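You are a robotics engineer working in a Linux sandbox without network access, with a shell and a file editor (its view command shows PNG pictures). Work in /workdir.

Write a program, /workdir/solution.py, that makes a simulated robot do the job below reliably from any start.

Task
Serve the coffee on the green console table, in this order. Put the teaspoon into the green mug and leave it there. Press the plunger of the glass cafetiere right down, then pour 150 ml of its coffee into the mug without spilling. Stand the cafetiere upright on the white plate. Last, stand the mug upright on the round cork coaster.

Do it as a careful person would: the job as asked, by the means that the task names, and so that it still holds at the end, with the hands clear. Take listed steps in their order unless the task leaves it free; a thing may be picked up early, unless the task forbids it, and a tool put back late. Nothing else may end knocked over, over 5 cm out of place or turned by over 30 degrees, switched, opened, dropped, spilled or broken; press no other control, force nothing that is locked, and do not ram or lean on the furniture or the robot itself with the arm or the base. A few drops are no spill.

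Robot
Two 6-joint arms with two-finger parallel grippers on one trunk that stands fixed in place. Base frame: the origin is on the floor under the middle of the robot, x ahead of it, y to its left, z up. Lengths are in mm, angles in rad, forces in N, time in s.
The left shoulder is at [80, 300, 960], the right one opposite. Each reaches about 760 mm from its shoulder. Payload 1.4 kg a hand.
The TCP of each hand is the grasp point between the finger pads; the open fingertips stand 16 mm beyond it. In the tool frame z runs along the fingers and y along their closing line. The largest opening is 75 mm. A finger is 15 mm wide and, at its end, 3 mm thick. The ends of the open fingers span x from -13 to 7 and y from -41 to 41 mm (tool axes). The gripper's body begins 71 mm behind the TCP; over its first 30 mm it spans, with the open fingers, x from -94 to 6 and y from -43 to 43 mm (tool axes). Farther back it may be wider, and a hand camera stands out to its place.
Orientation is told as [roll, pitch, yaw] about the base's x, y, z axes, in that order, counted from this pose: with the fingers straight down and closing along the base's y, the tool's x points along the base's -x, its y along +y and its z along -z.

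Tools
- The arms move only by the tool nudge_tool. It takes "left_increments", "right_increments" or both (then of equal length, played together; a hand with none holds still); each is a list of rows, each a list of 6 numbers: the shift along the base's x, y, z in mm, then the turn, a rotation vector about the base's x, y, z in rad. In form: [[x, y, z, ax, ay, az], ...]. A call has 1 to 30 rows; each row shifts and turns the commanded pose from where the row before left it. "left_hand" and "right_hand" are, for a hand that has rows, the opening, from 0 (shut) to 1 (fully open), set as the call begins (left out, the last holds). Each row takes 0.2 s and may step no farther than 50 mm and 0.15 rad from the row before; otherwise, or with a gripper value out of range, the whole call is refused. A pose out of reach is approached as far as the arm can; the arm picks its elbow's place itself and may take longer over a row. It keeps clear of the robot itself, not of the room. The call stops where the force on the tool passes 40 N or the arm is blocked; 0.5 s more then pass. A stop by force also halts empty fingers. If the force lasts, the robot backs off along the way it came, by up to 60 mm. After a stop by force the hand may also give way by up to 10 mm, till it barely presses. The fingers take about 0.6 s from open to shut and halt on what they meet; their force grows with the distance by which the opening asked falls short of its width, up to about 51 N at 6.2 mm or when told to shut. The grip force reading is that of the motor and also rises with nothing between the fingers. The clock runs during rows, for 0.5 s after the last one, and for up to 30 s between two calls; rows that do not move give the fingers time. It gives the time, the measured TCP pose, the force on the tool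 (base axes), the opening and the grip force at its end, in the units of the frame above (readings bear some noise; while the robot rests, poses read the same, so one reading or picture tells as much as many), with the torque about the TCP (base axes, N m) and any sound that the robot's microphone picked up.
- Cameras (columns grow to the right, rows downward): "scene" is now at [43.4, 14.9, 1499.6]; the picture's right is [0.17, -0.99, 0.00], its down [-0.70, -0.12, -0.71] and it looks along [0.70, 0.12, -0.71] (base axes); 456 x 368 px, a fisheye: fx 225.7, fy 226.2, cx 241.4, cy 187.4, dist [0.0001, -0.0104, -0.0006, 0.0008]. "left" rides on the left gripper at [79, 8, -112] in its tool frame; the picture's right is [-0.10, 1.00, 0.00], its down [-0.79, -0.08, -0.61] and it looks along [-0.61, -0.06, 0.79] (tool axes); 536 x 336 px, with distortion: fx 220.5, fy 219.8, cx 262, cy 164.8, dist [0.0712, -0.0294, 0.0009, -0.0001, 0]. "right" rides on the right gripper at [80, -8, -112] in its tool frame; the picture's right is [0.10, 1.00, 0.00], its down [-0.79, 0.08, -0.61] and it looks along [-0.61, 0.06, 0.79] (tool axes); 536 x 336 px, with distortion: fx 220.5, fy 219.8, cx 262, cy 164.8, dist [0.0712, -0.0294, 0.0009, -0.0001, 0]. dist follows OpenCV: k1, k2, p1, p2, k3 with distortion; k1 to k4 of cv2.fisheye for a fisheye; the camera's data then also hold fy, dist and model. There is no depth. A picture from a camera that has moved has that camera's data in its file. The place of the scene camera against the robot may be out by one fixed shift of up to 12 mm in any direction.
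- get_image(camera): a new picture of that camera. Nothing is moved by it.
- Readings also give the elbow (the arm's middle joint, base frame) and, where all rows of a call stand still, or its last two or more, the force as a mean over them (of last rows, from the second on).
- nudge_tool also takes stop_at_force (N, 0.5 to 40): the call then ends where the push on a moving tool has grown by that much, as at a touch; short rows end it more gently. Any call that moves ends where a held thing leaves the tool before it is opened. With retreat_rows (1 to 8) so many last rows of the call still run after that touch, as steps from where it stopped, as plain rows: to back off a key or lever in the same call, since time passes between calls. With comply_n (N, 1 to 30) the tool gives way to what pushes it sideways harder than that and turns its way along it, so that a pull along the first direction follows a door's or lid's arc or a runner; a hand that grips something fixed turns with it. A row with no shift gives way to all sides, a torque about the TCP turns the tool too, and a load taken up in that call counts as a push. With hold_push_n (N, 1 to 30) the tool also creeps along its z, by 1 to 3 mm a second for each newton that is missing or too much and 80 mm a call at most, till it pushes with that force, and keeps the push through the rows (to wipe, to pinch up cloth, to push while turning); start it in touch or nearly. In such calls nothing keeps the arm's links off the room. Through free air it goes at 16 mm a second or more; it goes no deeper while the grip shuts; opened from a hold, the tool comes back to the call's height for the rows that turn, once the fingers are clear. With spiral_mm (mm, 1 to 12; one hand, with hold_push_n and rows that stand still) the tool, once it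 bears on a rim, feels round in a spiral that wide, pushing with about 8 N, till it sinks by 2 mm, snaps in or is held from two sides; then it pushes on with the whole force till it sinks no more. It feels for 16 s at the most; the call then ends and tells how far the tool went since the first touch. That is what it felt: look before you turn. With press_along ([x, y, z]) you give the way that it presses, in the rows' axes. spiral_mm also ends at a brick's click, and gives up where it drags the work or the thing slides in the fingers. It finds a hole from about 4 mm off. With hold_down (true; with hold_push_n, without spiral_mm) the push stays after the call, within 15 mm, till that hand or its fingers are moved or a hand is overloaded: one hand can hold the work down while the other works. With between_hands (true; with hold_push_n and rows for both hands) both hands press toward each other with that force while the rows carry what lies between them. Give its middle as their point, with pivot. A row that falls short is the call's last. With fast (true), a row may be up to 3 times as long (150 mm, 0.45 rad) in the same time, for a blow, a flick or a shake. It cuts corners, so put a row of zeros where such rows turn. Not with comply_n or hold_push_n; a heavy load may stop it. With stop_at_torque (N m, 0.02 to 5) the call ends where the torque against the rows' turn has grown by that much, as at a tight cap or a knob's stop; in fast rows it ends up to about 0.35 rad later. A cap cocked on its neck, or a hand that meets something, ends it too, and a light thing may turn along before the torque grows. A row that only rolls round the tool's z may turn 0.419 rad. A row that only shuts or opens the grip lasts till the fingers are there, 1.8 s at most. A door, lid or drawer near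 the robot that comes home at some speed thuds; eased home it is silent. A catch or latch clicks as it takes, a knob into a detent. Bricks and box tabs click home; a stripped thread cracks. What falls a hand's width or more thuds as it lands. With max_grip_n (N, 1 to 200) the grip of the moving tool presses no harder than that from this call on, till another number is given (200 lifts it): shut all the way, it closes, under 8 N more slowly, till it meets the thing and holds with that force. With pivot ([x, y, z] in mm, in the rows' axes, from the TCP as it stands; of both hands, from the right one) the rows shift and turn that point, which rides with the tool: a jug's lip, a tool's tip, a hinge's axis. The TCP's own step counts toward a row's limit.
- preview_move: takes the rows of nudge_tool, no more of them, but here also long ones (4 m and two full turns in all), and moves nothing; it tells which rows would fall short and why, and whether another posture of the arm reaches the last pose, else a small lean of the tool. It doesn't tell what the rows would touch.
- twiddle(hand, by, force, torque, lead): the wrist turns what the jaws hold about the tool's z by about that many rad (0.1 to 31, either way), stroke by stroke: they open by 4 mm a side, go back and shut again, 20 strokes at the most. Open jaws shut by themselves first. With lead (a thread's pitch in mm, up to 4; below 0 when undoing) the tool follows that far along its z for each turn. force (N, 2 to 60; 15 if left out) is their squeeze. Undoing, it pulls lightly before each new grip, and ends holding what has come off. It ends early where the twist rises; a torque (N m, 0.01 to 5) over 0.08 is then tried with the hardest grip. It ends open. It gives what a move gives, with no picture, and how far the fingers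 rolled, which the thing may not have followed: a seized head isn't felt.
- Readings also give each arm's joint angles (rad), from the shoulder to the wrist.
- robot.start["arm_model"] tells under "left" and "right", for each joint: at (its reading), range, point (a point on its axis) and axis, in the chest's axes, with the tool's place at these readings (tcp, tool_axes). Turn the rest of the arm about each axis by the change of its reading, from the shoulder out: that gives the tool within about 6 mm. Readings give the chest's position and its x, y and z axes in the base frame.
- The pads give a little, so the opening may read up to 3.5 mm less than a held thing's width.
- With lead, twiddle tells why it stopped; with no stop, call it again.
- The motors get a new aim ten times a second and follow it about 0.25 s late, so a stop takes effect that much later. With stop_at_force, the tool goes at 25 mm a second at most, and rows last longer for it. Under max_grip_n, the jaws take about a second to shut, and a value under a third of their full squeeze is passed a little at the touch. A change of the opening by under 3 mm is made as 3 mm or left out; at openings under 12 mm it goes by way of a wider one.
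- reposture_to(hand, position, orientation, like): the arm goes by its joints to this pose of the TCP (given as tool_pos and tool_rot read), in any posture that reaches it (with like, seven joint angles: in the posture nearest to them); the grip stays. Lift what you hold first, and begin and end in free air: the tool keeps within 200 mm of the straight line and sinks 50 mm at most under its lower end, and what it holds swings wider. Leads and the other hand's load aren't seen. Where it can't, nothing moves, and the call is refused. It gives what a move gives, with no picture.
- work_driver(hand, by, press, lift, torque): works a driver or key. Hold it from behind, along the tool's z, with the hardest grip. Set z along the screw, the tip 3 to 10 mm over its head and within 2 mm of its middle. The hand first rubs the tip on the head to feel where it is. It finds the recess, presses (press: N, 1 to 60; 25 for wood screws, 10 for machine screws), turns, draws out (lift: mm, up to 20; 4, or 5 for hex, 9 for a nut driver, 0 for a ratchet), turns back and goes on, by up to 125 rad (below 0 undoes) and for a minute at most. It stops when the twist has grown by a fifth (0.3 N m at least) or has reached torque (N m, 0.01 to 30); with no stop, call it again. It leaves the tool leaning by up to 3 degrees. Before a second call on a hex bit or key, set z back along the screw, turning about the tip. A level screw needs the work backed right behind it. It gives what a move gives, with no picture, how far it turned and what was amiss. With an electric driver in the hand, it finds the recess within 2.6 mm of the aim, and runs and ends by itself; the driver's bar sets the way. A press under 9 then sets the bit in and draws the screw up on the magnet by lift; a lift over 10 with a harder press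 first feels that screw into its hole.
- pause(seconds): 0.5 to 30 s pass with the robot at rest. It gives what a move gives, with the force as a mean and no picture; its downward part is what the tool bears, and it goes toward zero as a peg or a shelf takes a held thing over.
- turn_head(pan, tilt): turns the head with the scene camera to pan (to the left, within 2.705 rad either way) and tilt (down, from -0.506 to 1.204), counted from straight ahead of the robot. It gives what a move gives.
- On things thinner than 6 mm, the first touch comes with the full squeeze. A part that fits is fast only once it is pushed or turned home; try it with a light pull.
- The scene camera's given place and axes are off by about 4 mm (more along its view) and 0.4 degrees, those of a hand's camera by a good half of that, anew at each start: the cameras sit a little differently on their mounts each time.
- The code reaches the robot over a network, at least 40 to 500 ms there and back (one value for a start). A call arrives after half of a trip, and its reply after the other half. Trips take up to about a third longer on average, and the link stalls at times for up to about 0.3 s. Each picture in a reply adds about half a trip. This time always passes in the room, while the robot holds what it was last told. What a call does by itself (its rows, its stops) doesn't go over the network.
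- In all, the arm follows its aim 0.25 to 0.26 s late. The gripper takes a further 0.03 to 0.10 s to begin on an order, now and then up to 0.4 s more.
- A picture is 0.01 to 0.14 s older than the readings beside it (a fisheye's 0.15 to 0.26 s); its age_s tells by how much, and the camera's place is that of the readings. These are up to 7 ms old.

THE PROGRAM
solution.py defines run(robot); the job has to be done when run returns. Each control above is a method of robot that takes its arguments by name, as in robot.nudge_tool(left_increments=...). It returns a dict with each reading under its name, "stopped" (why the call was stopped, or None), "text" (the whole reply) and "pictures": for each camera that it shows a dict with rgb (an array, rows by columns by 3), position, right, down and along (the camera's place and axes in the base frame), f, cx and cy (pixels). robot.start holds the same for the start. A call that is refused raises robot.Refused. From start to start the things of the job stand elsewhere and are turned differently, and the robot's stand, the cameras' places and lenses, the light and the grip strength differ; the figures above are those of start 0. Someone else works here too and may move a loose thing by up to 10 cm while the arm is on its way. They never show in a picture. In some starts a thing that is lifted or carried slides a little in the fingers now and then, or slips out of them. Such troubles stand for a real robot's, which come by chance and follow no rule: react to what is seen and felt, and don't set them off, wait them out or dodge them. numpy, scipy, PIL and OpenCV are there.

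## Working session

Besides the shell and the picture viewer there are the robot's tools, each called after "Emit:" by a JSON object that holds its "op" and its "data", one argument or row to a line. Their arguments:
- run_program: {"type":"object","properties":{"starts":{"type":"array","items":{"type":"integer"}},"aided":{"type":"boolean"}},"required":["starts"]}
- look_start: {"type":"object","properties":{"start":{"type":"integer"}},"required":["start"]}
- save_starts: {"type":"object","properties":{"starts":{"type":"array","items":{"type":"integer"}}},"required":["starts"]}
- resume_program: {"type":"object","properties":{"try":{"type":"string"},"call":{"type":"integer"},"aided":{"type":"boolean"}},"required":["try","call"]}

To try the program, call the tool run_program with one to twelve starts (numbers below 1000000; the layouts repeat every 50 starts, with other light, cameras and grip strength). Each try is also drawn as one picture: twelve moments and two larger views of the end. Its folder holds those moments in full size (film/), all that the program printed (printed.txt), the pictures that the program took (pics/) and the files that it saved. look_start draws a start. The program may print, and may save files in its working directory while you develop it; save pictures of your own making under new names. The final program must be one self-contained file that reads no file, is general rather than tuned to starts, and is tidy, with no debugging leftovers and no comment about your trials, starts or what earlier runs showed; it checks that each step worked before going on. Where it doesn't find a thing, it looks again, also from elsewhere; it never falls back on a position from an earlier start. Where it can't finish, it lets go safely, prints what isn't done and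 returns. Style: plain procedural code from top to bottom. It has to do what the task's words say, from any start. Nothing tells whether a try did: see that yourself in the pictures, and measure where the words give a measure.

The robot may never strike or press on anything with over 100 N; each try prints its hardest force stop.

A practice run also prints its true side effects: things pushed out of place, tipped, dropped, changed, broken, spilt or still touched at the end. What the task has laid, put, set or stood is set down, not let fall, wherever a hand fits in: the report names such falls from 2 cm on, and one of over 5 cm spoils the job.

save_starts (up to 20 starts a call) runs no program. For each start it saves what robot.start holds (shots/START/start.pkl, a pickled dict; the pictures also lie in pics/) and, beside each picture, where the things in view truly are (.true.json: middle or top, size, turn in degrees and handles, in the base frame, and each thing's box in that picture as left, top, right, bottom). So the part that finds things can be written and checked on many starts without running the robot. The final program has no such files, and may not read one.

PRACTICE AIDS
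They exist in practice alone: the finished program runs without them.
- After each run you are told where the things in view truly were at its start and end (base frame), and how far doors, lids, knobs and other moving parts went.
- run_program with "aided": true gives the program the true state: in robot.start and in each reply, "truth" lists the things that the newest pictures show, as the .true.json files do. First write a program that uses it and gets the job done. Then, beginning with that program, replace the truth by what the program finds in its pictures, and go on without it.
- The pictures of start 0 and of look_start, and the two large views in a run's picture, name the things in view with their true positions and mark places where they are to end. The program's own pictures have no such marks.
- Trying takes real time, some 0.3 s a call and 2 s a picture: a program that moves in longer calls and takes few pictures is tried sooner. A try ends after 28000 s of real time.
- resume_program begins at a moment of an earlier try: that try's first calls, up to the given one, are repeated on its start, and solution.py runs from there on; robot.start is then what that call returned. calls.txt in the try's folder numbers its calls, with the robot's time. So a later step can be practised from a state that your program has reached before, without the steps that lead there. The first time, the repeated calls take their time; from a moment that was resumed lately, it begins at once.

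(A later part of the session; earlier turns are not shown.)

Emit:
{"op": "run_program", "data": {
  "starts": [242,245,246,247,248,249,250,251,253,254,255,256]
}}

```text
start 242: the program ran to its end; ended at 365 s after 248 calls; force stops 0; side effects: none; picture: runs/078_start242/film.png
truly, at the start (base frame, mm): teaspoon middle [431.0, 143.0, 919.0], turned -98.0 degrees; green mug middle [612.0, 90.0, 962.0], turned -120.0 degrees; cafetiere plunger middle [558.0, -107.0, 1115.0], slid to 0.2 (shut 0.0, open 118.0); cafetiere middle [531.0, -100.0, 996.0], turned 164.0 degrees; side plate middle [468.0, -285.0, 922.0], turned -86.0 degrees; coaster middle [585.0, 346.0, 915.0], turned 21.0 degrees; left console drawer middle [547.0, 176.0, 808.0], slid to 0.0 (shut 0.0, open 270.0); right console drawer middle [547.0, -457.0, 808.0], slid to 0.0 (shut 0.0, open 270.0); blender dial middle [641.0, -568.0, 986.0], turned to 0.0 degrees (shut 0.0, open 90.0)
truly, at the end (base frame, mm): teaspoon middle [606.0, 341.0, 985.0], turned 167.0 degrees; green mug middle [578.0, 331.0, 968.0], turned -133.0 degrees; cafetiere plunger middle [469.0, -291.0, 1004.0], slid to 118.0 (shut 0.0, open 118.0); cafetiere middle [493.0, -304.0, 1002.0], turned -29.0 degrees; side plate middle [468.0, -285.0, 922.0], turned -86.0 degrees; coaster middle [585.0, 346.0, 915.0], turned 21.0 degrees; cafetiere lid middle [469.0, -291.0, 1100.0], turned -28.0 degrees; right console drawer middle [547.0, -457.0, 808.0], slid to 0.0 (shut 0.0, open 270.0); blender dial middle [641.0, -568.0, 986.0], turned to 0.0 degrees (shut 0.0, open 90.0); grey cookbook middle [730.0, -440.0, 1054.0], turned -180.0 degrees; black cookbook middle [732.0, -400.0, 1058.0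], turned -180.0 degrees; red cookbook middle [734.0, -360.0, 1051.0], turned -180.0 degrees; left console drawer middle [547.0, 176.0, 808.0], slid to 0.0 (shut 0.0, open 270.0); white cookbook middle [737.0, -326.0, 1041.0], turned -180.0 degrees; cream cookbook middle [738.0, -299.0, 1039.0], turned -180.0 degrees
truly, parts that move: cafetiere plunger slides from 0 (shut) to 118 (open) mm: 0.2 at the start, 0.2 to 118 on the way, 118 at the end; left console drawer slides from 0 (shut) to 270 (open) mm: 0 at the start, 0 to 0 on the way, 0 at the end; right console drawer slides from 0 (shut) to 270 (open) mm: 0 at the start, 0 to 0 on the way, 0 at the end; blender dial turns from 0 (shut) to 90 (open) degrees: 0 at the start, 0 to 0 on the way, 0 at the end; middle console drawer slides from 0 (shut) to 270 (open) mm: 0 at the start, 0 to 0 on the way, 0 at the end; blender rotor turns from 0 (shut) to 360 (open) degrees: -0 at the start, -0 to -0 on the way, -0 at the end
Done, with about 152 ml of coffee in the mug.

start 245: the program ran to its end; ended at 420 s after 249 calls; force stops 0; side effects: none; picture: runs/078_start245/film.png
truly, at the start (base frame, mm): teaspoon middle [475.0, 111.0, 919.0], turned 74.0 degrees; green mug middle [657.0, 144.0, 962.0], turned 67.0 degrees; cafetiere plunger middle [654.0, -41.0, 1115.0], slid to 0.2 (shut 0.0, open 118.0); cafetiere middle [629.0, -52.0, 996.0], turned -156.0 degrees; side plate middle [560.0, -250.0, 922.0], turned -180.0 degrees; coaster middle [628.0, 392.0, 915.0], turned 125.0 degrees; left console drawer middle [597.0, 176.0, 808.0], slid to 0.0 (shut 0.0, open 270.0); middle console drawer middle [597.0, -140.0, 808.0], slid to 0.0 (shut 0.0, open 270.0); right console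 drawer middle [597.0, -457.0, 808.0], slid to 0.0 (shut 0.0, open 270.0)
truly, at the end (base frame, mm): teaspoon middle [642.0, 384.0, 985.0], turned -164.0 degrees; green mug middle [633.0, 407.0, 968.0], turned 65.0 degrees; cafetiere plunger middle [564.0, -257.0, 1004.0], slid to 118.0 (shut 0.0, open 118.0); cafetiere middle [587.0, -272.0, 1002.0], turned -33.0 degrees; side plate middle [560.0, -250.0, 922.0], turned -180.0 degrees; coaster middle [628.0, 392.0, 915.0], turned 125.0 degrees; cafetiere lid middle [564.0, -257.0, 1100.0], turned -33.0 degrees; right console drawer middle [597.0, -457.0, 808.0], slid to 0.0 (shut 0.0, open 270.0); blender dial middle [691.0, -568.0, 986.0], turned to 0.0 degrees (shut 0.0, open 90.0)
truly, parts that move: cafetiere plunger slides from 0 (shut) to 118 (open) mm: 0.2 at the start, 0.2 to 118 on the way, 118 at the end; left console drawer slides from 0 (shut) to 270 (open) mm: 0 at the start, 0 to 0 on the way, 0 at the end; middle console drawer slides from 0 (shut) to 270 (open) mm: 0 at the start, 0 to 0 on the way, 0 at the end; right console drawer slides from 0 (shut) to 270 (open) mm: 0 at the start, 0 to 0 on the way, 0 at the end; blender dial turns from 0 (shut) to 90 (open) degrees: 0 at the start, 0 to 0 on the way, 0 at the end
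Done, with about 143 ml of coffee in the mug.

start 246: the program ran to its end; ended at 520 s after 319 calls; force stops 0; side effects: none; picture: runs/078_start246/film.png
truly, at the start (base frame, mm): teaspoon middle [446.0, 179.0, 919.0], turned 158.0 degrees; green mug middle [596.0, 146.0, 962.0], turned -113.0 degrees; cafetiere plunger middle [607.0, -87.0, 1115.0], slid to 0.2 (shut 0.0, open 118.0); cafetiere middle [594.0, -62.0, 996.0], turned 117.0 degrees; side plate middle [492.0, -299.0, 922.0], turned 17.0 degrees; coaster middle [559.0, 372.0, 915.0], turned 94.0 degrees; left console drawer middle [547.0, 176.0, 808.0], slid to 0.0 (shut 0.0, open 270.0); right console drawer middle [547.0, -457.0, 808.0], slid to 0.0 (shut 0.0, open 270.0); middle console drawer middle [547.0, -140.0, 808.0], slid to 0.0 (shut 0.0, open 270.0); colander middle [590.0, 195.0, 604.0], turned -145.0 degrees; cafetiere lid middle [607.0, -87.0, 1094.0], turned 117.0 degrees; mixing bowl middle [590.0, 195.0, 578.0], turned -180.0 degrees; blender dial middle [641.0, -568.0, 986.0], turned to 0.0 degrees (shut 0.0, open 90.0)
truly, at the end (base frame, mm): teaspoon middle [577.0, 361.0, 986.0], turned 159.0 degrees; green mug middle [547.0, 358.0, 968.0], turned -144.0 degrees; cafetiere plunger middle [491.0, -301.0, 1004.0], slid to 118.0 (shut 0.0, open 118.0); cafetiere middle [513.0, -318.0, 1002.0], turned -38.0 degrees; side plate middle [492.0, -299.0, 922.0], turned 17.0 degrees; coaster middle [559.0, 372.0, 915.0], turned 94.0 degrees; cafetiere lid middle [491.0, -301.0, 1100.0], turned -37.0 degrees; right console drawer middle [547.0, -457.0, 808.0], slid to 0.0 (shut 0.0, open 270.0); blender dial middle [641.0, -568.0, 986.0], turned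 to 0.0 degrees (shut 0.0, open 90.0); grey cookbook middle [730.0, -440.0, 1054.0], turned -180.0 degrees; black cookbook middle [732.0, -400.0, 1058.0], turned -180.0 degrees; red cookbook middle [734.0, -360.0, 1051.0], turned -180.0 degrees; left console drawer middle [547.0, 176.0, 808.0], slid to 0.0 (shut 0.0, open 270.0); white cookbook middle [737.0, -326.0, 1041.0], turned -180.0 degrees
truly, parts that move: cafetiere plunger slides from 0 (shut) to 118 (open) mm: 0.2 at the start, 0.2 to 118 on the way, 118 at the end; left console drawer slides from 0 (shut) to 270 (open) mm: 0 at the start, 0 to 0 on the way, 0 at the end; right console drawer slides from 0 (shut) to 270 (open) mm: 0 at the start, 0 to 0 on the way, 0 at the end; middle console drawer slides from 0 (shut) to 270 (open) mm: 0 at the start, 0 to 0 on the way, 0 at the end; blender dial turns from 0 (shut) to 90 (open) degrees: 0 at the start, 0 to 0 on the way, 0 at the end; blender rotor turns from 0 (shut) to 360 (open) degrees: -0 at the start, -0 to -0 on the way, -0 at the end
Done, with about 152 ml of coffee in the mug.

start 247: the program ran to its end; ended at 476 s after 253 calls; force stops 0; side effects: none; picture: runs/078_start247/film.png
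truly, at the start (base frame, mm): teaspoon middle [417.0, 62.0, 919.0], turned -100.0 degrees; green mug middle [586.0, 173.0, 962.0], turned 93.0 degrees; cafetiere plunger middle [589.0, -18.0, 1115.0], slid to 0.2 (shut 0.0, open 118.0); cafetiere middle [564.0, -29.0, 996.0], turned -156.0 degrees; side plate middle [465.0, -284.0, 922.0], turned -2.0 degrees; coaster middle [591.0, 315.0, 915.0], turned 17.0 degrees; left console drawer middle [547.0, 176.0, 808.0], slid to 0.0 (shut 0.0, open 270.0); coaster middle [528.0, -457.0, 790.0], turned -180.0 degrees; right console drawer middle [547.0, -457.0, 808.0], slid to 0.0 (shut 0.0, open 270.0); blender dial middle [641.0, -568.0, 986.0], turned to 0.0 degrees (shut 0.0, open 90.0); cafetiere lid middle [589.0, -18.0, 1094.0], turned -156.0 degrees
truly, at the end (base frame, mm): teaspoon middle [614.0, 317.0, 987.0], turned -148.0 degrees; green mug middle [593.0, 330.0, 968.0], turned 92.0 degrees; cafetiere plunger middle [463.0, -285.0, 1004.0], slid to 118.0 (shut 0.0, open 118.0); cafetiere middle [485.0, -301.0, 1002.0], turned -36.0 degrees; side plate middle [465.0, -284.0, 922.0], turned -2.0 degrees; coaster middle [591.0, 315.0, 915.0], turned 17.0 degrees; cafetiere lid middle [463.0, -285.0, 1100.0], turned -35.0 degrees; right console drawer middle [547.0, -457.0, 808.0], slid to 0.0 (shut 0.0, open 270.0); blender dial middle [641.0, -568.0, 986.0], turned to 0.0 degrees (shut 0.0, open 90.0); grey cookbook middle [730.0, -440.0, 1054.0], turned -180.0 degrees; black cookbook middle [732.0, -400.0, 1058.0], turned -180.0 degrees; red cookbook middle [734.0, -360.0, 1051.0], turned -180.0 degrees; white cookbook middle [737.0, -326.0, 1041.0], turned -180.0 degrees; left console drawer middle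 [547.0, 176.0, 808.0], slid to 0.0 (shut 0.0, open 270.0)
truly, parts that move: cafetiere plunger slides from 0 (shut) to 118 (open) mm: 0.2 at the start, 0.2 to 118 on the way, 118 at the end; left console drawer slides from 0 (shut) to 270 (open) mm: 0 at the start, 0 to 0 on the way, 0 at the end; right console drawer slides from 0 (shut) to 270 (open) mm: 0 at the start, 0 to 0 on the way, 0 at the end; blender dial turns from 0 (shut) to 90 (open) degrees: 0 at the start, 0 to 0 on the way, 0 at the end; middle console drawer slides from 0 (shut) to 270 (open) mm: 0 at the start, 0 to 0 on the way, 0 at the end; blender rotor turns from 0 (shut) to 360 (open) degrees: -0 at the start, -0 to -0 on the way, -0 at the end
Done, with about 145 ml of coffee in the mug.

start 248: the program ran to its end; ended at 385 s after 245 calls; force stops 0; side effects: none; picture: runs/078_start248/film.png
truly, at the start (base frame, mm): teaspoon middle [416.0, 18.0, 919.0], turned 75.0 degrees; green mug middle [545.0, 39.0, 962.0], turned -6.0 degrees; cafetiere plunger middle [560.0, -111.0, 1115.0], slid to 0.2 (shut 0.0, open 118.0); cafetiere middle [588.0, -114.0, 996.0], turned -6.0 degrees; side plate middle [483.0, -319.0, 922.0], turned -12.0 degrees; coaster middle [622.0, 274.0, 915.0], turned -168.0 degrees; middle console drawer middle [547.0, -190.0, 808.0], slid to 0.0 (shut 0.0, open 270.0); left console drawer middle [547.0, 126.0, 808.0], slid to 0.0 (shut 0.0, open 270.0); tongs middle [592.0, -145.0, 802.0], turned -180.0 degrees; cafetiere lid middle [560.0, -111.0, 1094.0], turned -6.0 degrees; right console drawer middle [547.0, -507.0, 808.0], slid to 0.0 (shut 0.0, open 270.0); colander middle [590.0, 145.0, 604.0], turned -145.0 degrees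; mixing bowl middle [590.0, 145.0, 578.0], turned -180.0 degrees
truly, at the end (base frame, mm): teaspoon middle [634.0, 284.0, 987.0], turned -165.0 degrees; green mug middle [635.0, 275.0, 968.0], turned 1.0 degrees; cafetiere plunger middle [483.0, -321.0, 1004.0], slid to 118.0 (shut 0.0, open 118.0); cafetiere middle [501.0, -342.0, 1002.0], turned -49.0 degrees; side plate middle [483.0, -319.0, 922.0], turned -12.0 degrees; coaster middle [622.0, 274.0, 915.0], turned -168.0 degrees; cafetiere lid middle [483.0, -321.0, 1100.0], turned -50.0 degrees; right console drawer middle [547.0, -507.0, 808.0], slid to 0.0 (shut 0.0, open 270.0); blender dial middle [641.0, -618.0, 986.0], turned to 0.0 degrees (shut 0.0, open 90.0); black cookbook middle [732.0, -450.0, 1058.0], turned -180.0 degrees; red cookbook middle [734.0, -410.0, 1051.0], turned -180.0 degrees; grey cookbook middle [730.0, -490.0, 1054.0], turned -180.0 degrees; white cookbook middle [737.0, -376.0, 1041.0], turned -180.0 degrees; middle console drawer middle [547.0, -190.0, 808.0], slid to 0.0 (shut 0.0, open 270.0); cream cookbook middle [738.0, -349.0, 1039.0], turned -180.0 degrees
truly, parts that move: cafetiere plunger slides from 0 (shut) to 118 (open) mm: 0.2 at the start, 0.2 to 118 on the way, 118 at the end; middle console drawer slides from 0 (shut) to 270 (open) mm: 0 at the start, 0 to 0 on the way, 0 at the end; left console drawer slides from 0 (shut) to 270 (open) mm: 0 at the start, 0 to 0 on the way, 0 at the end; right console drawer slides from 0 (shut) to 270 (open) mm: 0 at the start, 0 to 0 on the way, 0 at the end; blender dial turns from 0 (shut) to 90 (open) degrees: 0 at the start, 0 to 0 on the way, 0 at the end; blender rotor turns from 0 (shut) to 360 (open) degrees: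 -0 at the start, -0 to -0 on the way, -0 at the end
Done, with about 150 ml of coffee in the mug.

start 249: the program ran to its end; ended at 498 s after 268 calls; force stops 0; side effects: none; picture: runs/078_start249/film.png
truly, at the start (base frame, mm): teaspoon middle [429.0, 38.0, 919.0], turned 91.0 degrees; green mug middle [626.0, 104.0, 962.0], turned -178.0 degrees; cafetiere plunger middle [578.0, -68.0, 1115.0], slid to 0.2 (shut 0.0, open 118.0); cafetiere middle [566.0, -43.0, 996.0], turned 116.0 degrees; side plate middle [472.0, -259.0, 922.0], turned 175.0 degrees; coaster middle [478.0, 352.0, 915.0], turned -44.0 degrees; right console drawer middle [547.0, -457.0, 808.0], slid to 0.0 (shut 0.0, open 270.0); left console drawer middle [547.0, 176.0, 808.0], slid to 0.0 (shut 0.0, open 270.0); middle console drawer middle [547.0, -140.0, 808.0], slid to 0.0 (shut 0.0, open 270.0); blender dial middle [641.0, -568.0, 986.0], turned to 0.0 degrees (shut 0.0, open 90.0); colander middle [590.0, 195.0, 604.0], turned -145.0 degrees; mixing bowl middle [590.0, 195.0, 578.0], turned -180.0 degrees
truly, at the end (base frame, mm): teaspoon middle [490.0, 350.0, 982.0], turned -165.0 degrees; green mug middle [461.0, 351.0, 968.0], turned -175.0 degrees; cafetiere plunger middle [480.0, -260.0, 1004.0], slid to 118.0 (shut 0.0, open 118.0); cafetiere middle [505.0, -273.0, 1002.0], turned -28.0 degrees; side plate middle [472.0, -259.0, 922.0], turned 176.0 degrees; coaster middle [478.0, 352.0, 915.0], turned -44.0 degrees; cafetiere lid middle [480.0, -260.0, 1100.0], turned -27.0 degrees; right console drawer middle [547.0, -457.0, 808.0], slid to 0.0 (shut 0.0, open 270.0); blender dial middle [641.0, -568.0, 986.0], turned to 0.0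 degrees (shut 0.0, open 90.0); grey cookbook middle [730.0, -440.0, 1054.0], turned -180.0 degrees; black cookbook middle [732.0, -400.0, 1058.0], turned -180.0 degrees; red cookbook middle [734.0, -360.0, 1051.0], turned -180.0 degrees; white cookbook middle [737.0, -326.0, 1041.0], turned -180.0 degrees; left console drawer middle [547.0, 176.0, 808.0], slid to 0.0 (shut 0.0, open 270.0); cream cookbook middle [738.0, -299.0, 1039.0], turned -180.0 degrees
truly, parts that move: cafetiere plunger slides from 0 (shut) to 118 (open) mm: 0.2 at the start, 0.2 to 118 on the way, 118 at the end; right console drawer slides from 0 (shut) to 270 (open) mm: 0 at the start, 0 to 0 on the way, 0 at the end; left console drawer slides from 0 (shut) to 270 (open) mm: 0 at the start, 0 to 0 on the way, 0 at the end; middle console drawer slides from 0 (shut) to 270 (open) mm: 0 at the start, 0 to 0 on the way, 0 at the end; blender dial turns from 0 (shut) to 90 (open) degrees: 0 at the start, 0 to 0 on the way, 0 at the end; blender rotor turns from 0 (shut) to 360 (open) degrees: -0 at the start, -0 to -0 on the way, -0 at the end
Done, with about 146 ml of coffee in the mug.

start 250: the program ran to its end; ended at 399 s after 234 calls; force stops 0; side effects: none; picture: runs/078_start250/film.png
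truly, at the start (base frame, mm): teaspoon middle [416.0, 47.0, 919.0], turned 84.0 degrees; green mug middle [620.0, 174.0, 962.0], turned -12.0 degrees; cafetiere plunger middle [584.0, -28.0, 1115.0], slid to 0.2 (shut 0.0, open 118.0); cafetiere middle [586.0, -56.0, 996.0], turned -86.0 degrees; side plate middle [484.0, -310.0, 922.0], turned -84.0 degrees; coaster middle [450.0, 291.0, 915.0], turned -129.0 degrees; right console drawer middle [547.0, -457.0, 808.0], slid to 0.0 (shut 0.0, open 270.0); left console drawer middle [547.0, 176.0, 808.0], slid to 0.0 (shut 0.0, open 270.0); middle console drawer middle [547.0, -140.0, 808.0], slid to 0.0 (shut 0.0, open 270.0); blender dial middle [641.0, -568.0, 986.0], turned to 0.0 degrees (shut 0.0, open 90.0); colander middle [590.0, 195.0, 604.0], turned -145.0 degrees; mixing bowl middle [590.0, 195.0, 578.0], turned -180.0 degrees
truly, at the end (base frame, mm): teaspoon middle [454.0, 295.0, 981.0], turned -121.0 degrees; green mug middle [466.0, 298.0, 968.0], turned 29.0 degrees; cafetiere plunger middle [488.0, -310.0, 1004.0], slid to 118.0 (shut 0.0, open 118.0); cafetiere middle [511.0, -325.0, 1002.0], turned -34.0 degrees; side plate middle [484.0, -310.0, 922.0], turned -84.0 degrees; coaster middle [450.0, 291.0, 915.0], turned -129.0 degrees; cafetiere lid middle [488.0, -310.0, 1100.0], turned -34.0 degrees; right console drawer middle [547.0, -457.0, 808.0], slid to 0.0 (shut 0.0, open 270.0); blender dial middle [641.0, -568.0, 986.0], turned to 0.0 degrees (shut 0.0, open 90.0); grey cookbook middle [730.0, -440.0, 1054.0], turned -180.0 degrees; black cookbook middle [732.0, -400.0, 1058.0], turned -180.0 degrees; red cookbook middle [734.0, -360.0, 1051.0], turned -180.0 degrees; white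 cookbook middle [737.0, -326.0, 1041.0], turned -180.0 degrees
truly, parts that move: cafetiere plunger slides from 0 (shut) to 118 (open) mm: 0.2 at the start, 0.2 to 118 on the way, 118 at the end; right console drawer slides from 0 (shut) to 270 (open) mm: 0 at the start, 0 to 0 on the way, 0 at the end; left console drawer slides from 0 (shut) to 270 (open) mm: 0 at the start, 0 to 0 on the way, 0 at the end; middle console drawer slides from 0 (shut) to 270 (open) mm: 0 at the start, 0 to 0 on the way, 0 at the end; blender dial turns from 0 (shut) to 90 (open) degrees: 0 at the start, 0 to 0 on the way, 0 at the end; blender rotor turns from 0 (shut) to 360 (open) degrees: -0 at the start, -0 to -0 on the way, -0 at the end
Done, with about 150 ml of coffee in the mug.

start 251: the program ran to its end; ended at 533 s after 270 calls; force stops 0; side effects: none; picture: runs/078_start251/film.png
truly, at the start (base frame, mm): teaspoon middle [443.0, 44.0, 919.0], turned -87.0 degrees; green mug middle [586.0, 8.0, 962.0], turned -5.0 degrees; cafetiere plunger middle [526.0, -127.0, 1115.0], slid to 0.2 (shut 0.0, open 118.0); cafetiere middle [552.0, -136.0, 996.0], turned -19.0 degrees; side plate middle [488.0, -342.0, 922.0], turned -163.0 degrees; coaster middle [537.0, 172.0, 915.0], turned 107.0 degrees; middle console drawer middle [547.0, -190.0, 808.0], slid to 0.0 (shut 0.0, open 270.0); left console drawer middle [547.0, 126.0, 808.0], slid to 0.0 (shut 0.0, open 270.0); tongs middle [592.0, -145.0, 802.0], turned -180.0 degrees; cafetiere lid middle [526.0, -127.0, 1094.0], turned -19.0 degrees; right console drawer middle [547.0, -507.0, 808.0], slid to 0.0 (shut 0.0, open 270.0); colander middle [590.0, 145.0, 604.0], turned -145.0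 degrees; mixing bowl middle [590.0, 145.0, 578.0], turned -180.0 degrees
truly, at the end (base frame, mm): teaspoon middle [556.0, 170.0, 985.0], turned -169.0 degrees; green mug middle [561.0, 169.0, 968.0], turned -1.0 degrees; cafetiere plunger middle [491.0, -343.0, 1004.0], slid to 118.0 (shut 0.0, open 118.0); cafetiere middle [512.0, -361.0, 1002.0], turned -40.0 degrees; side plate middle [488.0, -342.0, 922.0], turned -163.0 degrees; coaster middle [537.0, 172.0, 915.0], turned 107.0 degrees; cafetiere lid middle [491.0, -343.0, 1100.0], turned -41.0 degrees; right console drawer middle [547.0, -507.0, 808.0], slid to 0.0 (shut 0.0, open 270.0); blender dial middle [641.0, -618.0, 986.0], turned to 0.0 degrees (shut 0.0, open 90.0); black cookbook middle [732.0, -450.0, 1058.0], turned -180.0 degrees; red cookbook middle [734.0, -410.0, 1051.0], turned -180.0 degrees; grey cookbook middle [730.0, -490.0, 1054.0], turned -180.0 degrees; white cookbook middle [737.0, -376.0, 1041.0], turned -180.0 degrees; middle console drawer middle [547.0, -190.0, 808.0], slid to 0.0 (shut 0.0, open 270.0); cream cookbook middle [738.0, -349.0, 1039.0], turned -180.0 degrees
truly, parts that move: cafetiere plunger slides from 0 (shut) to 118 (open) mm: 0.2 at the start, 0.2 to 118 on the way, 118 at the end; middle console drawer slides from 0 (shut) to 270 (open) mm: 0 at the start, 0 to 0 on the way, 0 at the end; left console drawer slides from 0 (shut) to 270 (open) mm: 0 at the start, 0 to 0 on the way, 0 at the end; right console drawer slides from 0 (shut) to 270 (open) mm: 0 at the start, 0 to 0 on the way, 0 at the end; blender dial turns from 0 (shut) to 90 (open) degrees: 0 at the start, 0 to 0 on the way, 0 at the end; blender rotor turns from 0 (shut) to 360 (open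) degrees: -0 at the start, -0 to -0 on the way, -0 at the end
Done, with about 152 ml of coffee in the mug.

start 253: the program ran to its end; ended at 475 s after 259 calls; force stops 0; side effects: none; picture: runs/078_start253/film.png
truly, at the start (base frame, mm): teaspoon middle [465.0, 107.0, 919.0], turned 92.0 degrees; green mug middle [620.0, 68.0, 962.0], turned -135.0 degrees; cafetiere plunger middle [578.0, -90.0, 1115.0], slid to 0.2 (shut 0.0, open 118.0); cafetiere middle [605.0, -98.0, 996.0], turned -16.0 degrees; side plate middle [560.0, -300.0, 922.0], turned -180.0 degrees; coaster middle [616.0, 339.0, 915.0], turned -7.0 degrees; middle console drawer middle [597.0, -190.0, 808.0], slid to 0.0 (shut 0.0, open 270.0); left console drawer middle [597.0, 126.0, 808.0], slid to 0.0 (shut 0.0, open 270.0); right console drawer middle [597.0, -507.0, 808.0], slid to 0.0 (shut 0.0, open 270.0); cafetiere lid middle [578.0, -90.0, 1094.0], turned -16.0 degrees
truly, at the end (base frame, mm): teaspoon middle [632.0, 335.0, 984.0], turned -180.0 degrees; green mug middle [600.0, 333.0, 968.0], turned -159.0 degrees; cafetiere plunger middle [561.0, -303.0, 1004.0], slid to 118.0 (shut 0.0, open 118.0); cafetiere middle [583.0, -320.0, 1002.0], turned -36.0 degrees; side plate middle [560.0, -300.0, 922.0], turned -180.0 degrees; coaster middle [616.0, 339.0, 915.0], turned -7.0 degrees; cafetiere lid middle [561.0, -303.0, 1100.0], turned -36.0 degrees; right console drawer middle [597.0, -507.0, 808.0], slid to 0.0 (shut 0.0, open 270.0); blender dial middle [691.0, -618.0, 986.0], turned to 0.0 degrees (shut 0.0, open 90.0)
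truly, parts that move: cafetiere plunger slides from 0 (shut) to 118 (open) mm: 0.2 at the start, 0.2 to 118 on the way, 118 at the end; middle console drawer slides from 0 (shut) to 270 (open) mm: 0 at the start, 0 to 0 on the way, 0 at the end; left console drawer slides from 0 (shut) to 270 (open) mm: 0 at the start, 0 to 0 on the way, 0 at the end; right console drawer slides from 0 (shut) to 270 (open) mm: 0 at the start, 0 to 0 on the way, 0 at the end; blender dial turns from 0 (shut) to 90 (open) degrees: 0 at the start, 0 to 0 on the way, 0 at the end
Done, with about 143 ml of coffee in the mug.

start 254: the program ran to its end; ended at 348 s after 243 calls; force stops 0; side effects: none; picture: runs/078_start254/film.png
truly, at the start (base frame, mm): teaspoon middle [462.0, 20.0, 919.0], turned -97.0 degrees; green mug middle [573.0, 134.0, 962.0], turned -97.0 degrees; cafetiere plunger middle [550.0, -14.0, 1115.0], slid to 0.2 (shut 0.0, open 118.0); cafetiere middle [578.0, -17.0, 996.0], turned -5.0 degrees; side plate middle [560.0, -200.0, 922.0], turned -180.0 degrees; coaster middle [592.0, 299.0, 915.0], turned -95.0 degrees; left console drawer middle [597.0, 226.0, 808.0], slid to 0.0 (shut 0.0, open 270.0); right console drawer middle [597.0, -407.0, 808.0], slid to 0.0 (shut 0.0, open 270.0); middle console drawer middle [597.0, -90.0, 808.0], slid to 0.0 (shut 0.0, open 270.0); cafetiere lid middle [550.0, -14.0, 1094.0], turned -5.0 degrees; colander middle [640.0, 245.0, 604.0], turned -145.0 degrees
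truly, at the end (base frame, mm): teaspoon middle [592.0, 307.0, 982.0], turned -48.0 degrees; green mug middle [612.0, 291.0, 968.0], turned -21.0 degrees; cafetiere plunger middle [560.0, -200.0, 1004.0], slid to 118.0 (shut 0.0, open 118.0); cafetiere middle [582.0, -217.0, 1002.0], turned -38.0 degrees; side plate middle [560.0, -200.0, 922.0], turned -180.0 degrees; coaster middle [592.0, 299.0, 915.0], turned -95.0 degrees; cafetiere lid middle [560.0, -200.0, 1100.0], turned -38.0 degrees; right console drawer middle [597.0, -407.0, 808.0], slid to 0.0 (shut 0.0, open 270.0); blender dial middle [691.0, -518.0, 986.0], turned to 0.0 degrees (shut 0.0, open 90.0); left console drawer middle [597.0, 226.0, 808.0], slid to 0.0 (shut 0.0, open 270.0)
truly, parts that move: cafetiere plunger slides from 0 (shut) to 118 (open) mm: 0.2 at the start, 0.2 to 118 on the way, 118 at the end; left console drawer slides from 0 (shut) to 270 (open) mm: 0 at the start, 0 to 0 on the way, 0 at the end; right console drawer slides from 0 (shut) to 270 (open) mm: 0 at the start, 0 to 0 on the way, 0 at the end; middle console drawer slides from 0 (shut) to 270 (open) mm: 0 at the start, 0 to 0 on the way, 0 at the end; blender dial turns from 0 (shut) to 90 (open) degrees: 0 at the start, 0 to 0 on the way, 0 at the end
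Done, with about 150 ml of coffee in the mug.

start 255: the program ran to its end; ended at 509 s after 266 calls; force stops 0; side effects: none; picture: runs/078_start255/film.png
truly, at the start (base frame, mm): teaspoon middle [468.0, 55.0, 919.0], turned 102.0 degrees; green mug middle [652.0, 164.0, 962.0], turned 11.0 degrees; cafetiere plunger middle [565.0, -40.0, 1115.0], slid to 0.2 (shut 0.0, open 118.0); cafetiere middle [592.0, -34.0, 996.0], turned 12.0 degrees; side plate middle [533.0, -320.0, 922.0], turned 110.0 degrees; coaster middle [594.0, 305.0, 915.0], turned -52.0 degrees; left console drawer middle [597.0, 176.0, 808.0], slid to 0.0 (shut 0.0, open 270.0); middle console drawer middle [597.0, -140.0, 808.0], slid to 0.0 (shut 0.0, open 270.0); right console drawer middle [597.0, -457.0, 808.0], slid to 0.0 (shut 0.0, open 270.0); cafetiere lid middle [565.0, -40.0, 1094.0], turned 12.0 degrees
truly, at the end (base frame, mm): teaspoon middle [609.0, 303.0, 985.0], turned -164.0 degrees; green mug middle [611.0, 306.0, 968.0], turned 10.0 degrees; cafetiere plunger middle [535.0, -317.0, 1004.0], slid to 118.0 (shut 0.0, open 118.0); cafetiere middle [557.0, -335.0, 1002.0], turned -38.0 degrees; side plate middle [533.0, -320.0, 922.0], turned 110.0 degrees; coaster middle [594.0, 305.0, 915.0], turned -52.0 degrees; cafetiere lid middle [535.0, -317.0, 1100.0], turned -39.0 degrees; right console drawer middle [597.0, -457.0, 808.0], slid to 0.0 (shut 0.0, open 270.0); blender dial middle [691.0, -568.0, 986.0], turned to 0.0 degrees (shut 0.0, open 90.0)
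truly, parts that move: cafetiere plunger slides from 0 (shut) to 118 (open) mm: 0.2 at the start, 0.2 to 118 on the way, 118 at the end; left console drawer slides from 0 (shut) to 270 (open) mm: 0 at the start, 0 to 0 on the way, 0 at the end; middle console drawer slides from 0 (shut) to 270 (open) mm: 0 at the start, 0 to 0 on the way, 0 at the end; right console drawer slides from 0 (shut) to 270 (open) mm: 0 at the start, 0 to 0 on the way, 0 at the end; blender dial turns from 0 (shut) to 90 (open) degrees: 0 at the start, 0 to 0 on the way, 0 at the end; blender rotor turns from 0 (shut) to 360 (open) degrees: -0 at the start, -0 to -0 on the way, -0 at the end
Done, with about 141 ml of coffee in the mug.

start 256: the program ran to its end; ended at 360 s after 227 calls; force stops 0; side effects: none; picture: runs/078_start256/film.png
truly, at the start (base frame, mm): teaspoon middle [417.0, 50.0, 919.0], turned 104.0 degrees; green mug middle [565.0, 65.0, 962.0], turned -6.0 degrees; cafetiere plunger middle [535.0, -64.0, 1115.0], slid to 0.2 (shut 0.0, open 118.0); cafetiere middle [554.0, -84.0, 996.0], turned -47.0 degrees; side plate middle [510.0, -289.0, 922.0], turned -175.0 degrees; coaster middle [578.0, 225.0, 915.0], turned 16.0 degrees; middle console drawer middle [547.0, -190.0, 808.0], slid to 0.0 (shut 0.0, open 270.0); left console drawer middle [547.0, 126.0, 808.0], slid to 0.0 (shut 0.0, open 270.0); right console drawer middle [547.0, -507.0, 808.0], slid to 0.0 (shut 0.0, open 270.0); cafetiere lid middle [535.0, -64.0, 1094.0], turned -47.0 degrees; colander middle [590.0, 145.0, 604.0], turned -145.0 degrees; mixing bowl middle [590.0, 145.0, 578.0], turned -180.0 degrees
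truly, at the end (base frame, mm): teaspoon middle [593.0, 220.0, 986.0], turned -167.0 degrees; green mug middle [594.0, 218.0, 968.0], turned -9.0 degrees; cafetiere plunger middle [514.0, -291.0, 1004.0], slid to 118.0 (shut 0.0, open 118.0); cafetiere middle [536.0, -307.0, 1002.0], turned -35.0 degrees; side plate middle [510.0, -289.0, 922.0], turned -175.0 degrees; coaster middle [578.0, 225.0, 915.0], turned 16.0 degrees; cafetiere lid middle [514.0, -291.0, 1100.0], turned -36.0 degrees; right console drawer middle [547.0, -507.0, 808.0], slid to 0.0 (shut 0.0, open 270.0); blender dial middle [641.0, -618.0, 986.0], turned to 0.0 degrees (shut 0.0, open 90.0); black cookbook middle [732.0, -450.0, 1058.0], turned -180.0 degrees; red cookbook middle [734.0, -410.0, 1051.0], turned -180.0 degrees; grey cookbook middle [730.0, -490.0, 1054.0], turned -180.0 degrees; white cookbook middle [737.0, -376.0, 1041.0], turned -180.0 degrees; middle console drawer middle [547.0, -190.0, 808.0], slid to 0.0 (shut 0.0, open 270.0); cream cookbook middle [738.0, -349.0, 1039.0], turned -180.0 degrees
truly, parts that move: cafetiere plunger slides from 0 (shut) to 118 (open) mm: 0.2 at the start, 0.2 to 118 on the way, 118 at the end; middle console drawer slides from 0 (shut) to 270 (open) mm: 0 at the start, 0 to 0 on the way, 0 at the end; left console drawer slides from 0 (shut) to 270 (open) mm: 0 at the start, 0 to 0 on the way, 0 at the end; right console drawer slides from 0 (shut) to 270 (open) mm: 0 at the start, 0 to 0 on the way, 0 at the end; blender dial turns from 0 (shut) to 90 (open) degrees: 0 at the start, 0 to 0 on the way, 0 at the end
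Done, with about 156 ml of coffee in the mug.
```

```bash
cd /workdir; cmp solution.py final_078.py && echo same; cat src/p6.py; ls runs/078_start246/film | head -20
```

```text
same


# ---------------------------------------------------------------- pouring

LIP = np.array([-46.0, 0.0, 167.0])
WANTED_ML, ENOUGH_ML, RUN_ON_ML = 150.0, 140.0, 8.0
FIRST_TILT, LAST_TILT = 45 * DEG, 92 * DEG
EASY_SIDE = -125 * DEG      # with its handle this way, the upright cafetiere bends the wrist little


def pouring_frame(mug, side, tilt):
    """The cafetiere's frame when it is tilted so far toward the mug from this side (the bearing of its handle)."""
    axes, early = spin(UP * side) @ spin(-EY * tilt), ramp(tilt, FIRST_TILT, 0)
    out, height = 20 + 57 * early, max(LIFT["pot"] + 167 * np.cos(tilt), 112 + 45 * np.cos(tilt))
    return mug + out * toward(side) + height * UP - axes @ LIP, axes @ spin(UP * (EASY_SIDE - side) * early)


def best_pour(s, spot):
    """(cost, side) of the best way to pour into the mug, were it standing at this spot."""
    mug, best = np.r_[spot[:2], TABLE], (np.inf, None)
    solids = obstacles(s, ["pot", "mug"])
    for side in np.arange(-125, -64, 10) * DEG:
        frames = [pouring_frame(mug, side, tilt) for tilt in (0, FIRST_TILT, 88 * DEG)]
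        poses = [compose(frame, POT_GRIP) for frame in frames]
        crowded = np.max(ramp(np.abs(wrap(spot[2] + sticking_out(s) - side)), 85 * DEG, 50 * DEG))
        standing, tilted = (give("right", pose, POT_LOAD) for pose in poses[:2])
        strain = 3 * ramp(max(standing - 5, tilted), 58, 74) + 4 * ramp(standing, 64, 70)
        overhang = ramp(frames[0][0][0] - s.front, 75, 45)
        cost = 2 * crowded + overhang + (side + 95 * DEG) ** 2 + strain
        if max(crowded, overhang) < 1 and cost < best[0]:
            spare = ease("right", poses, solids, 12, 20, POT_LOAD)
            spare = min(spare, room_beside("pot", np.r_[frames[0][0][:2], EASY_SIDE], 10, solids) / 15)
            if spare > 0.2:
                best = min(best, (cost + 2 * (1 - spare), side))
    return best


def place_mug(s):
    """See to it that the mug stands where it can be filled and lets the cafetiere be taken. True if it did before."""
    cost_of_staying = best_pour(s, s.x[SLOT["mug"]])[0] + best_twist(s)[0]
    if cost_of_staying < 2.5:
        return True
    move = best_mug_move(s)
    if move[0] + 0.5 >= cost_of_staying:
        return cost_of_staying < np.inf
    move_mug(s, move)
    return False


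def face_handle(s):
    """Turn the cafetiere till the right hand can take its handle. True if it could before."""
    cost, angle = best_twist(s)
    if angle:
        twist_pot(s, angle)
    return cost < np.inf and not angle


def take_pot(s):
    """Grip the cafetiere's handle; if it leans, the hand does not. Whether the right hand has it."""
    level = pot_grip(s)
    grip = level[0], thing_pose(s, "pot")[1].T @ spin(UP * yaw(s, "pot")) @ level[1]
    if not close_in(s, "right", "pot", grip, POT_STANDOFFS, POT_GAP):
        return False
    settle(s, "right")
    slide(s, "right", compose(thing_pose(s, "pot"), grip), 9)
    settle(s, "right", 4, 1)
    set_fingers(s, "right", 0)
    hold(s, "right", "pot", level, POT_LOAD[0] - 0.0098 * s.poured, POT_CENTRE)
    s.arm["right"].view = take(s, "right")
    return still_holds(s, "right")


def tilting(s, side, start, end):
    """The cafetiere's frames from one tilt (left out) to another, over the mug."""
    tilts = np.linspace(start, end, max(4, int(abs(end - start) / (4.5 * DEG))) + 1)[1:]
    return [pouring_frame(place(s, "mug"), side, tilt) for tilt in tilts]


def pouring_spot(s, side):
    return np.r_[pouring_frame(place(s, "mug"), side, 0)[0][:2], EASY_SIDE]


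def way_to_mug(s):
    """(side, frames): how to bring the held cafetiere up to the mug; None if that is barred."""
    side = best_pour(s, s.x[SLOT["mug"]])[1]
    way = side and low_way(s, "right", pouring_spot(s, side), LIFT["pot"])
    return way and (side, way)


def pouring_balls(s, side, way):
    """Balls that cover the right arm and the cafetiere on their way to the mug and all through the pour."""
    balls = []
    for frame in (way + tilting(s, side, 0, LAST_TILT))[::3]:
        balls += [arm_balls("right", joints_for("right", compose(frame, POT_GRIP)), 12),
                  np.c_[frame[0] + np.outer([150, KNOB_DOWN], frame[1][:, 2]), [62, 14]]]
    return np.vstack(balls)


def watch_pour(s):
    """Note how full the mug is and where the knob is over it. False if either is hidden or the cafetiere has slid."""
    arm, firm, view = s.arm["right"], sits_firmly(s, "right"), take(s, "left")
    mug, frame = mug_in_view(s, view), held_frame(s, "right")
    if mug is None:
        return False
    if length(mug - s.peeped) < 5:      # found better before the lid came over it
        mug = s.peeped
    poured = coffee_in_mug(s, view, mug) or s.poured
    arm.weight, s.poured = arm.weight - 0.0098 * (poured - s.poured), poured
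    knob = "knob", knob_outline(KNOB_DOWN, 16), shifted(frame, mug - place(s, "mug"))
    slid, strength = find_part(s, view, *knob, 22.0, 0.15)
    if not firm or strength > 0.4 and length(slid) > 28:
        return False
    slid, strength = find_part(s, view, *knob, 10.0)
    if strength > 0.4 and length(slid) > 6:
        arm.grip = shifted(arm.grip, -0.5 * slid @ frame[1])
    return strength > 0.3


def pour_on(s, side, tilt):
    """Tilt the cafetiere on from this tilt, in ever smaller steps, till the mug has its coffee. Gives the last tilt."""
    before = [s.poured] * 2
    while tilt < LAST_TILT and (watch_pour(s) or watch_pour(s)):
        missing, gain = WANTED_ML - RUN_ON_ML - s.poured, max(0.0, (s.poured - before[-2]) / 2)
        before.append(s.poured)
        if missing < 0.5 + 0.3 * gain:
            break
        if pose_error(s, "right") > 9 and missing > 50:
            learn_trim(s, "right")
        start, tilt = tilt, tilt + np.clip((missing - gain) / 80, 0.1, 1.3) * DEG
        if not haul(s, "right", tilting(s, side, start, tilt), creeping=True):
            break
    return tilt


def fill_mug(s, side):
    """Pour, hold back and read the level once it is calm; top up if that is short. Gives the last tilt."""
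    tilts = np.linspace(0, FIRST_TILT, 6)
    for start, tilt in zip(tilts, tilts[1:]):
        if not (haul(s, "right", tilting(s, side, start, tilt)) and sits_firmly(s, "right")):
            return tilt
    settle(s, "right", 4, 2)
    for _ in range(3):
        tilt = pour_on(s, side, tilt)
        if tilt == FIRST_TILT:
            break
        back, s.drained = max(FIRST_TILT, tilt - 14 * DEG), tilt >= LAST_TILT
        haul(s, "right", tilting(s, side, tilt, back))
        s.reading = s.robot.pause(seconds=2.5)
        if not watch_pour(s) or s.poured > ENOUGH_ML or s.drained:
            return back
        tilt -= 0.5 * DEG
        haul(s, "right", tilting(s, side, back, tilt - 4 * DEG) + tilting(s, side, tilt - 4 * DEG, tilt))
    return tilt


def plate_spot(s):
    """The spot on the plate at which the right arm holds the cafetiere most easily; None if it cannot get there."""
    solids, plans = obstacles(s, ["pot"]), []
    for angle in np.arange(-160, -39, 10) * DEG:
        spot = np.r_[(place(s, "plate") - 5 * toward(angle))[:2], angle]        # its foot hangs toward the handle
        poses = [compose(frame_at(s, spot, lift), shifted(s.arm["right"].planned, shift))
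                 for lift, shift in ((30, 0 * UP), (0, 0 * UP), (0, POT_STANDOFFS[0]))]
        spare = min(ease("right", poses[:1], solids, 12, 10, POT_LOAD), ease("right", poses, solids, POT_GAP, 10))
        if spare > -0.5:
            plans.append((give("right", poses[0], POT_LOAD) / 30 - 2 * spare, spot))
    return cheapest(plans)[1]


def pour_coffee(s):
    """One attempt at the pour or at what it needs first; the cafetiere goes on to the plate in the same grip."""
    if s.drained or not (place_mug(s) and face_handle(s)):
        return False
    plan = take_pot(s) and way_to_mug(s)
    plan = plan and peep(s, -20 * DEG, pouring_balls(s, *plan)) and way_to_mug(s)
    if plan and haul(s, "right", plan[1]) and sits_firmly(s, "right"):
        arm, side = s.arm["right"], plan[0]
        grip, view, tilt = arm.grip, arm.view, fill_mug(s, side)
        arm.grip, arm.view, arm.load = grip, view, arm.weight
        if haul(s, "right", tilting(s, side, tilt, 0)) and s.poured > ENOUGH_ML and sits_firmly(s, "right"):
            stand_on(s, "right", "plate", lambda: plate_spot(s))
    if s.held:
        release(s, "right")
    return s.poured > ENOUGH_ML


def pot_onto_plate(s):
    """One attempt at standing the cafetiere on the plate, unless it stands there."""
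    if length(place(s, "plate")[:2] - place(s, "pot")[:2]) < 20:
        return True
    if (pot_grip_ease(s, yaw(s, "pot")) > 0.3 or face_handle(s)) and take_pot(s):
        stand_on(s, "right", "plate", lambda: plate_spot(s))
    if s.held:
        release(s, "right")
    return False
00_0s.png
01_60s.png
02_91s.png
03_120s.png
04_160s.png
05_197s.png
06_275s.png
07_339s.png
08_416s.png
09_463s.png
10_494s.png
11_520s.png
```

View /workdir/runs/078_start246/film.png

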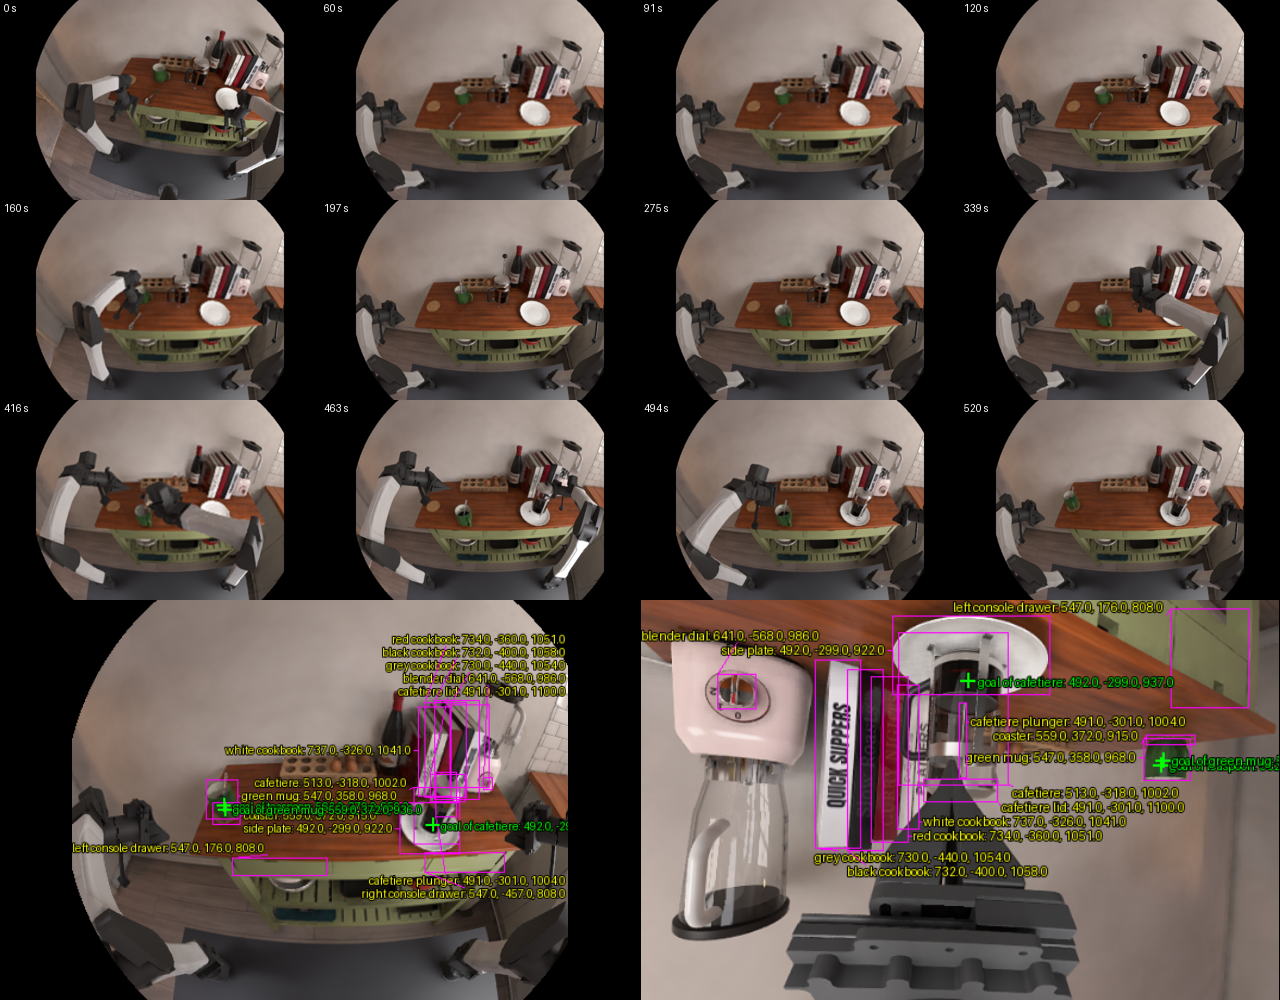

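```bash
cd /workdir; python - <<'EOF'
import glob,cv2,numpy as np
T=[]
for r in sorted(glob.glob('runs/078_*')):
    f=sorted(glob.glob(r+'/film/*.png'))[-1];im=cv2.imread(f);h,w=im.shape[:2]
    c=cv2.resize(im[int(h*.25):int(h*.72),int(w*.25):int(w*.9)],(440,256),interpolation=cv2.INTER_CUBIC)
    cv2.putText(c,r[-3:],(5,20),0,.7,(255,255,255),2);T.append(c)
cv2.imwrite('v/end078.png',np.vstack([np.hstack(T[i:i+3]) for i in range(0,12,3)]))
EOF
cmp solution.py runs/078_start256/solution.py && echo identical; grep -n -i -E "open\(|pickle|truth|import |debug|trial|start [0-9]" solution.py; awk 'length>120' solution.py | wc -l; grep -n "print(" solution.py; python -m pyflakes solution.py 2>/dev/null | head
```

```text
identical
5:from itertools import product, takewhile
6:from types import SimpleNamespace
8:import cv2
9:import numpy as np
10:from scipy.ndimage import grey_opening, map_coordinates
11:from scipy.sparse.csgraph import dijkstra
12:from scipy.spatial.transform import Rotation
0
2004:            print("Not done: " + "; ".join(step[2] for step in steps[i:]) + ".")
2007:        print(f"Done, with about {s.poured:.0f} ml of coffee in the mug.")
```

View /workdir/v/end078.png

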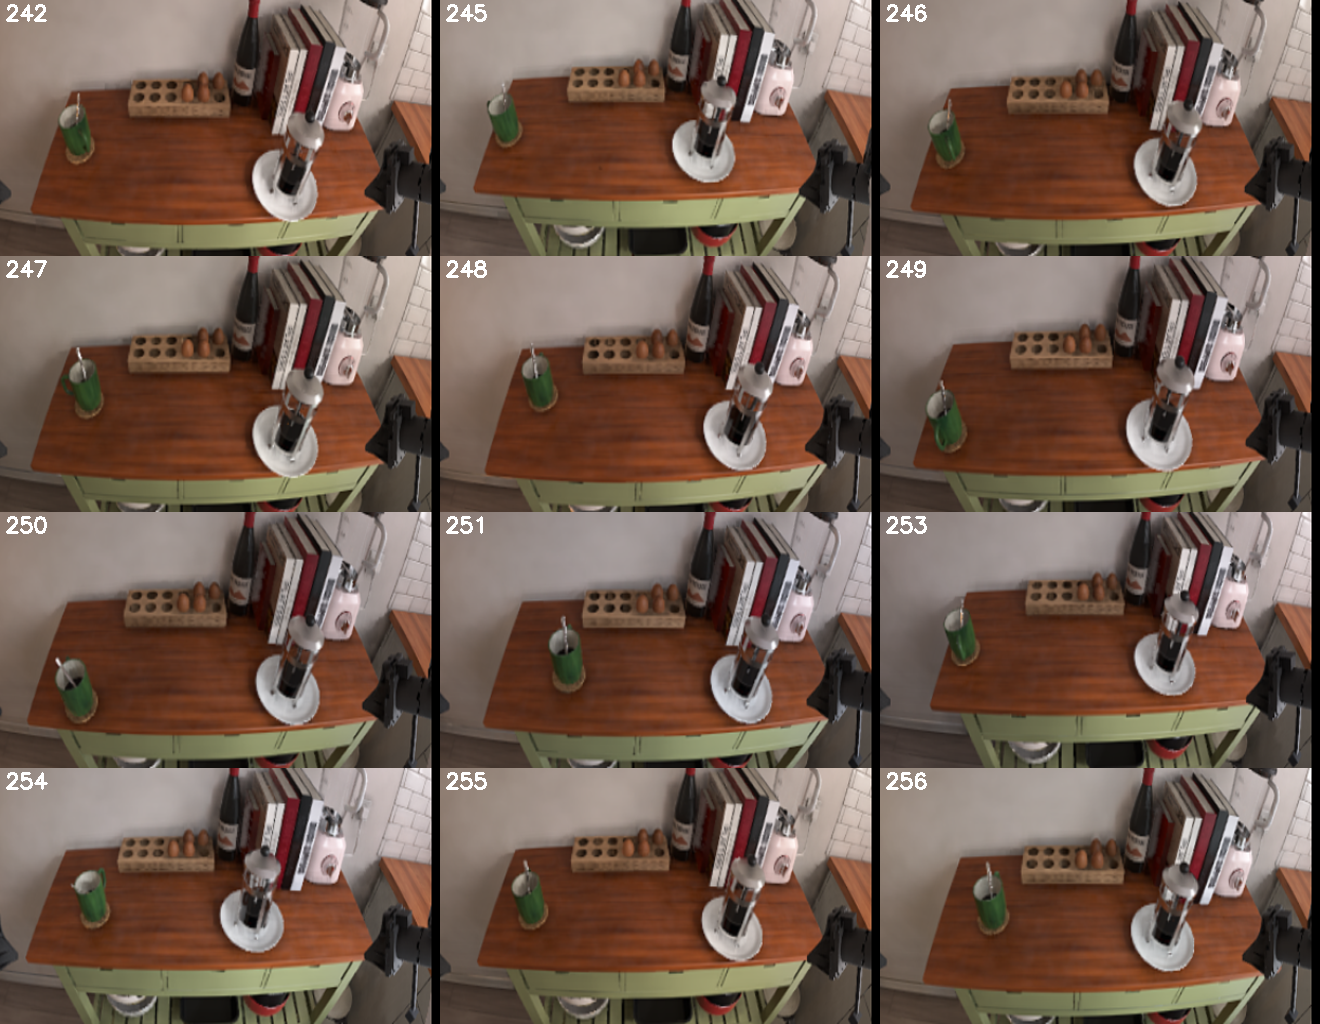

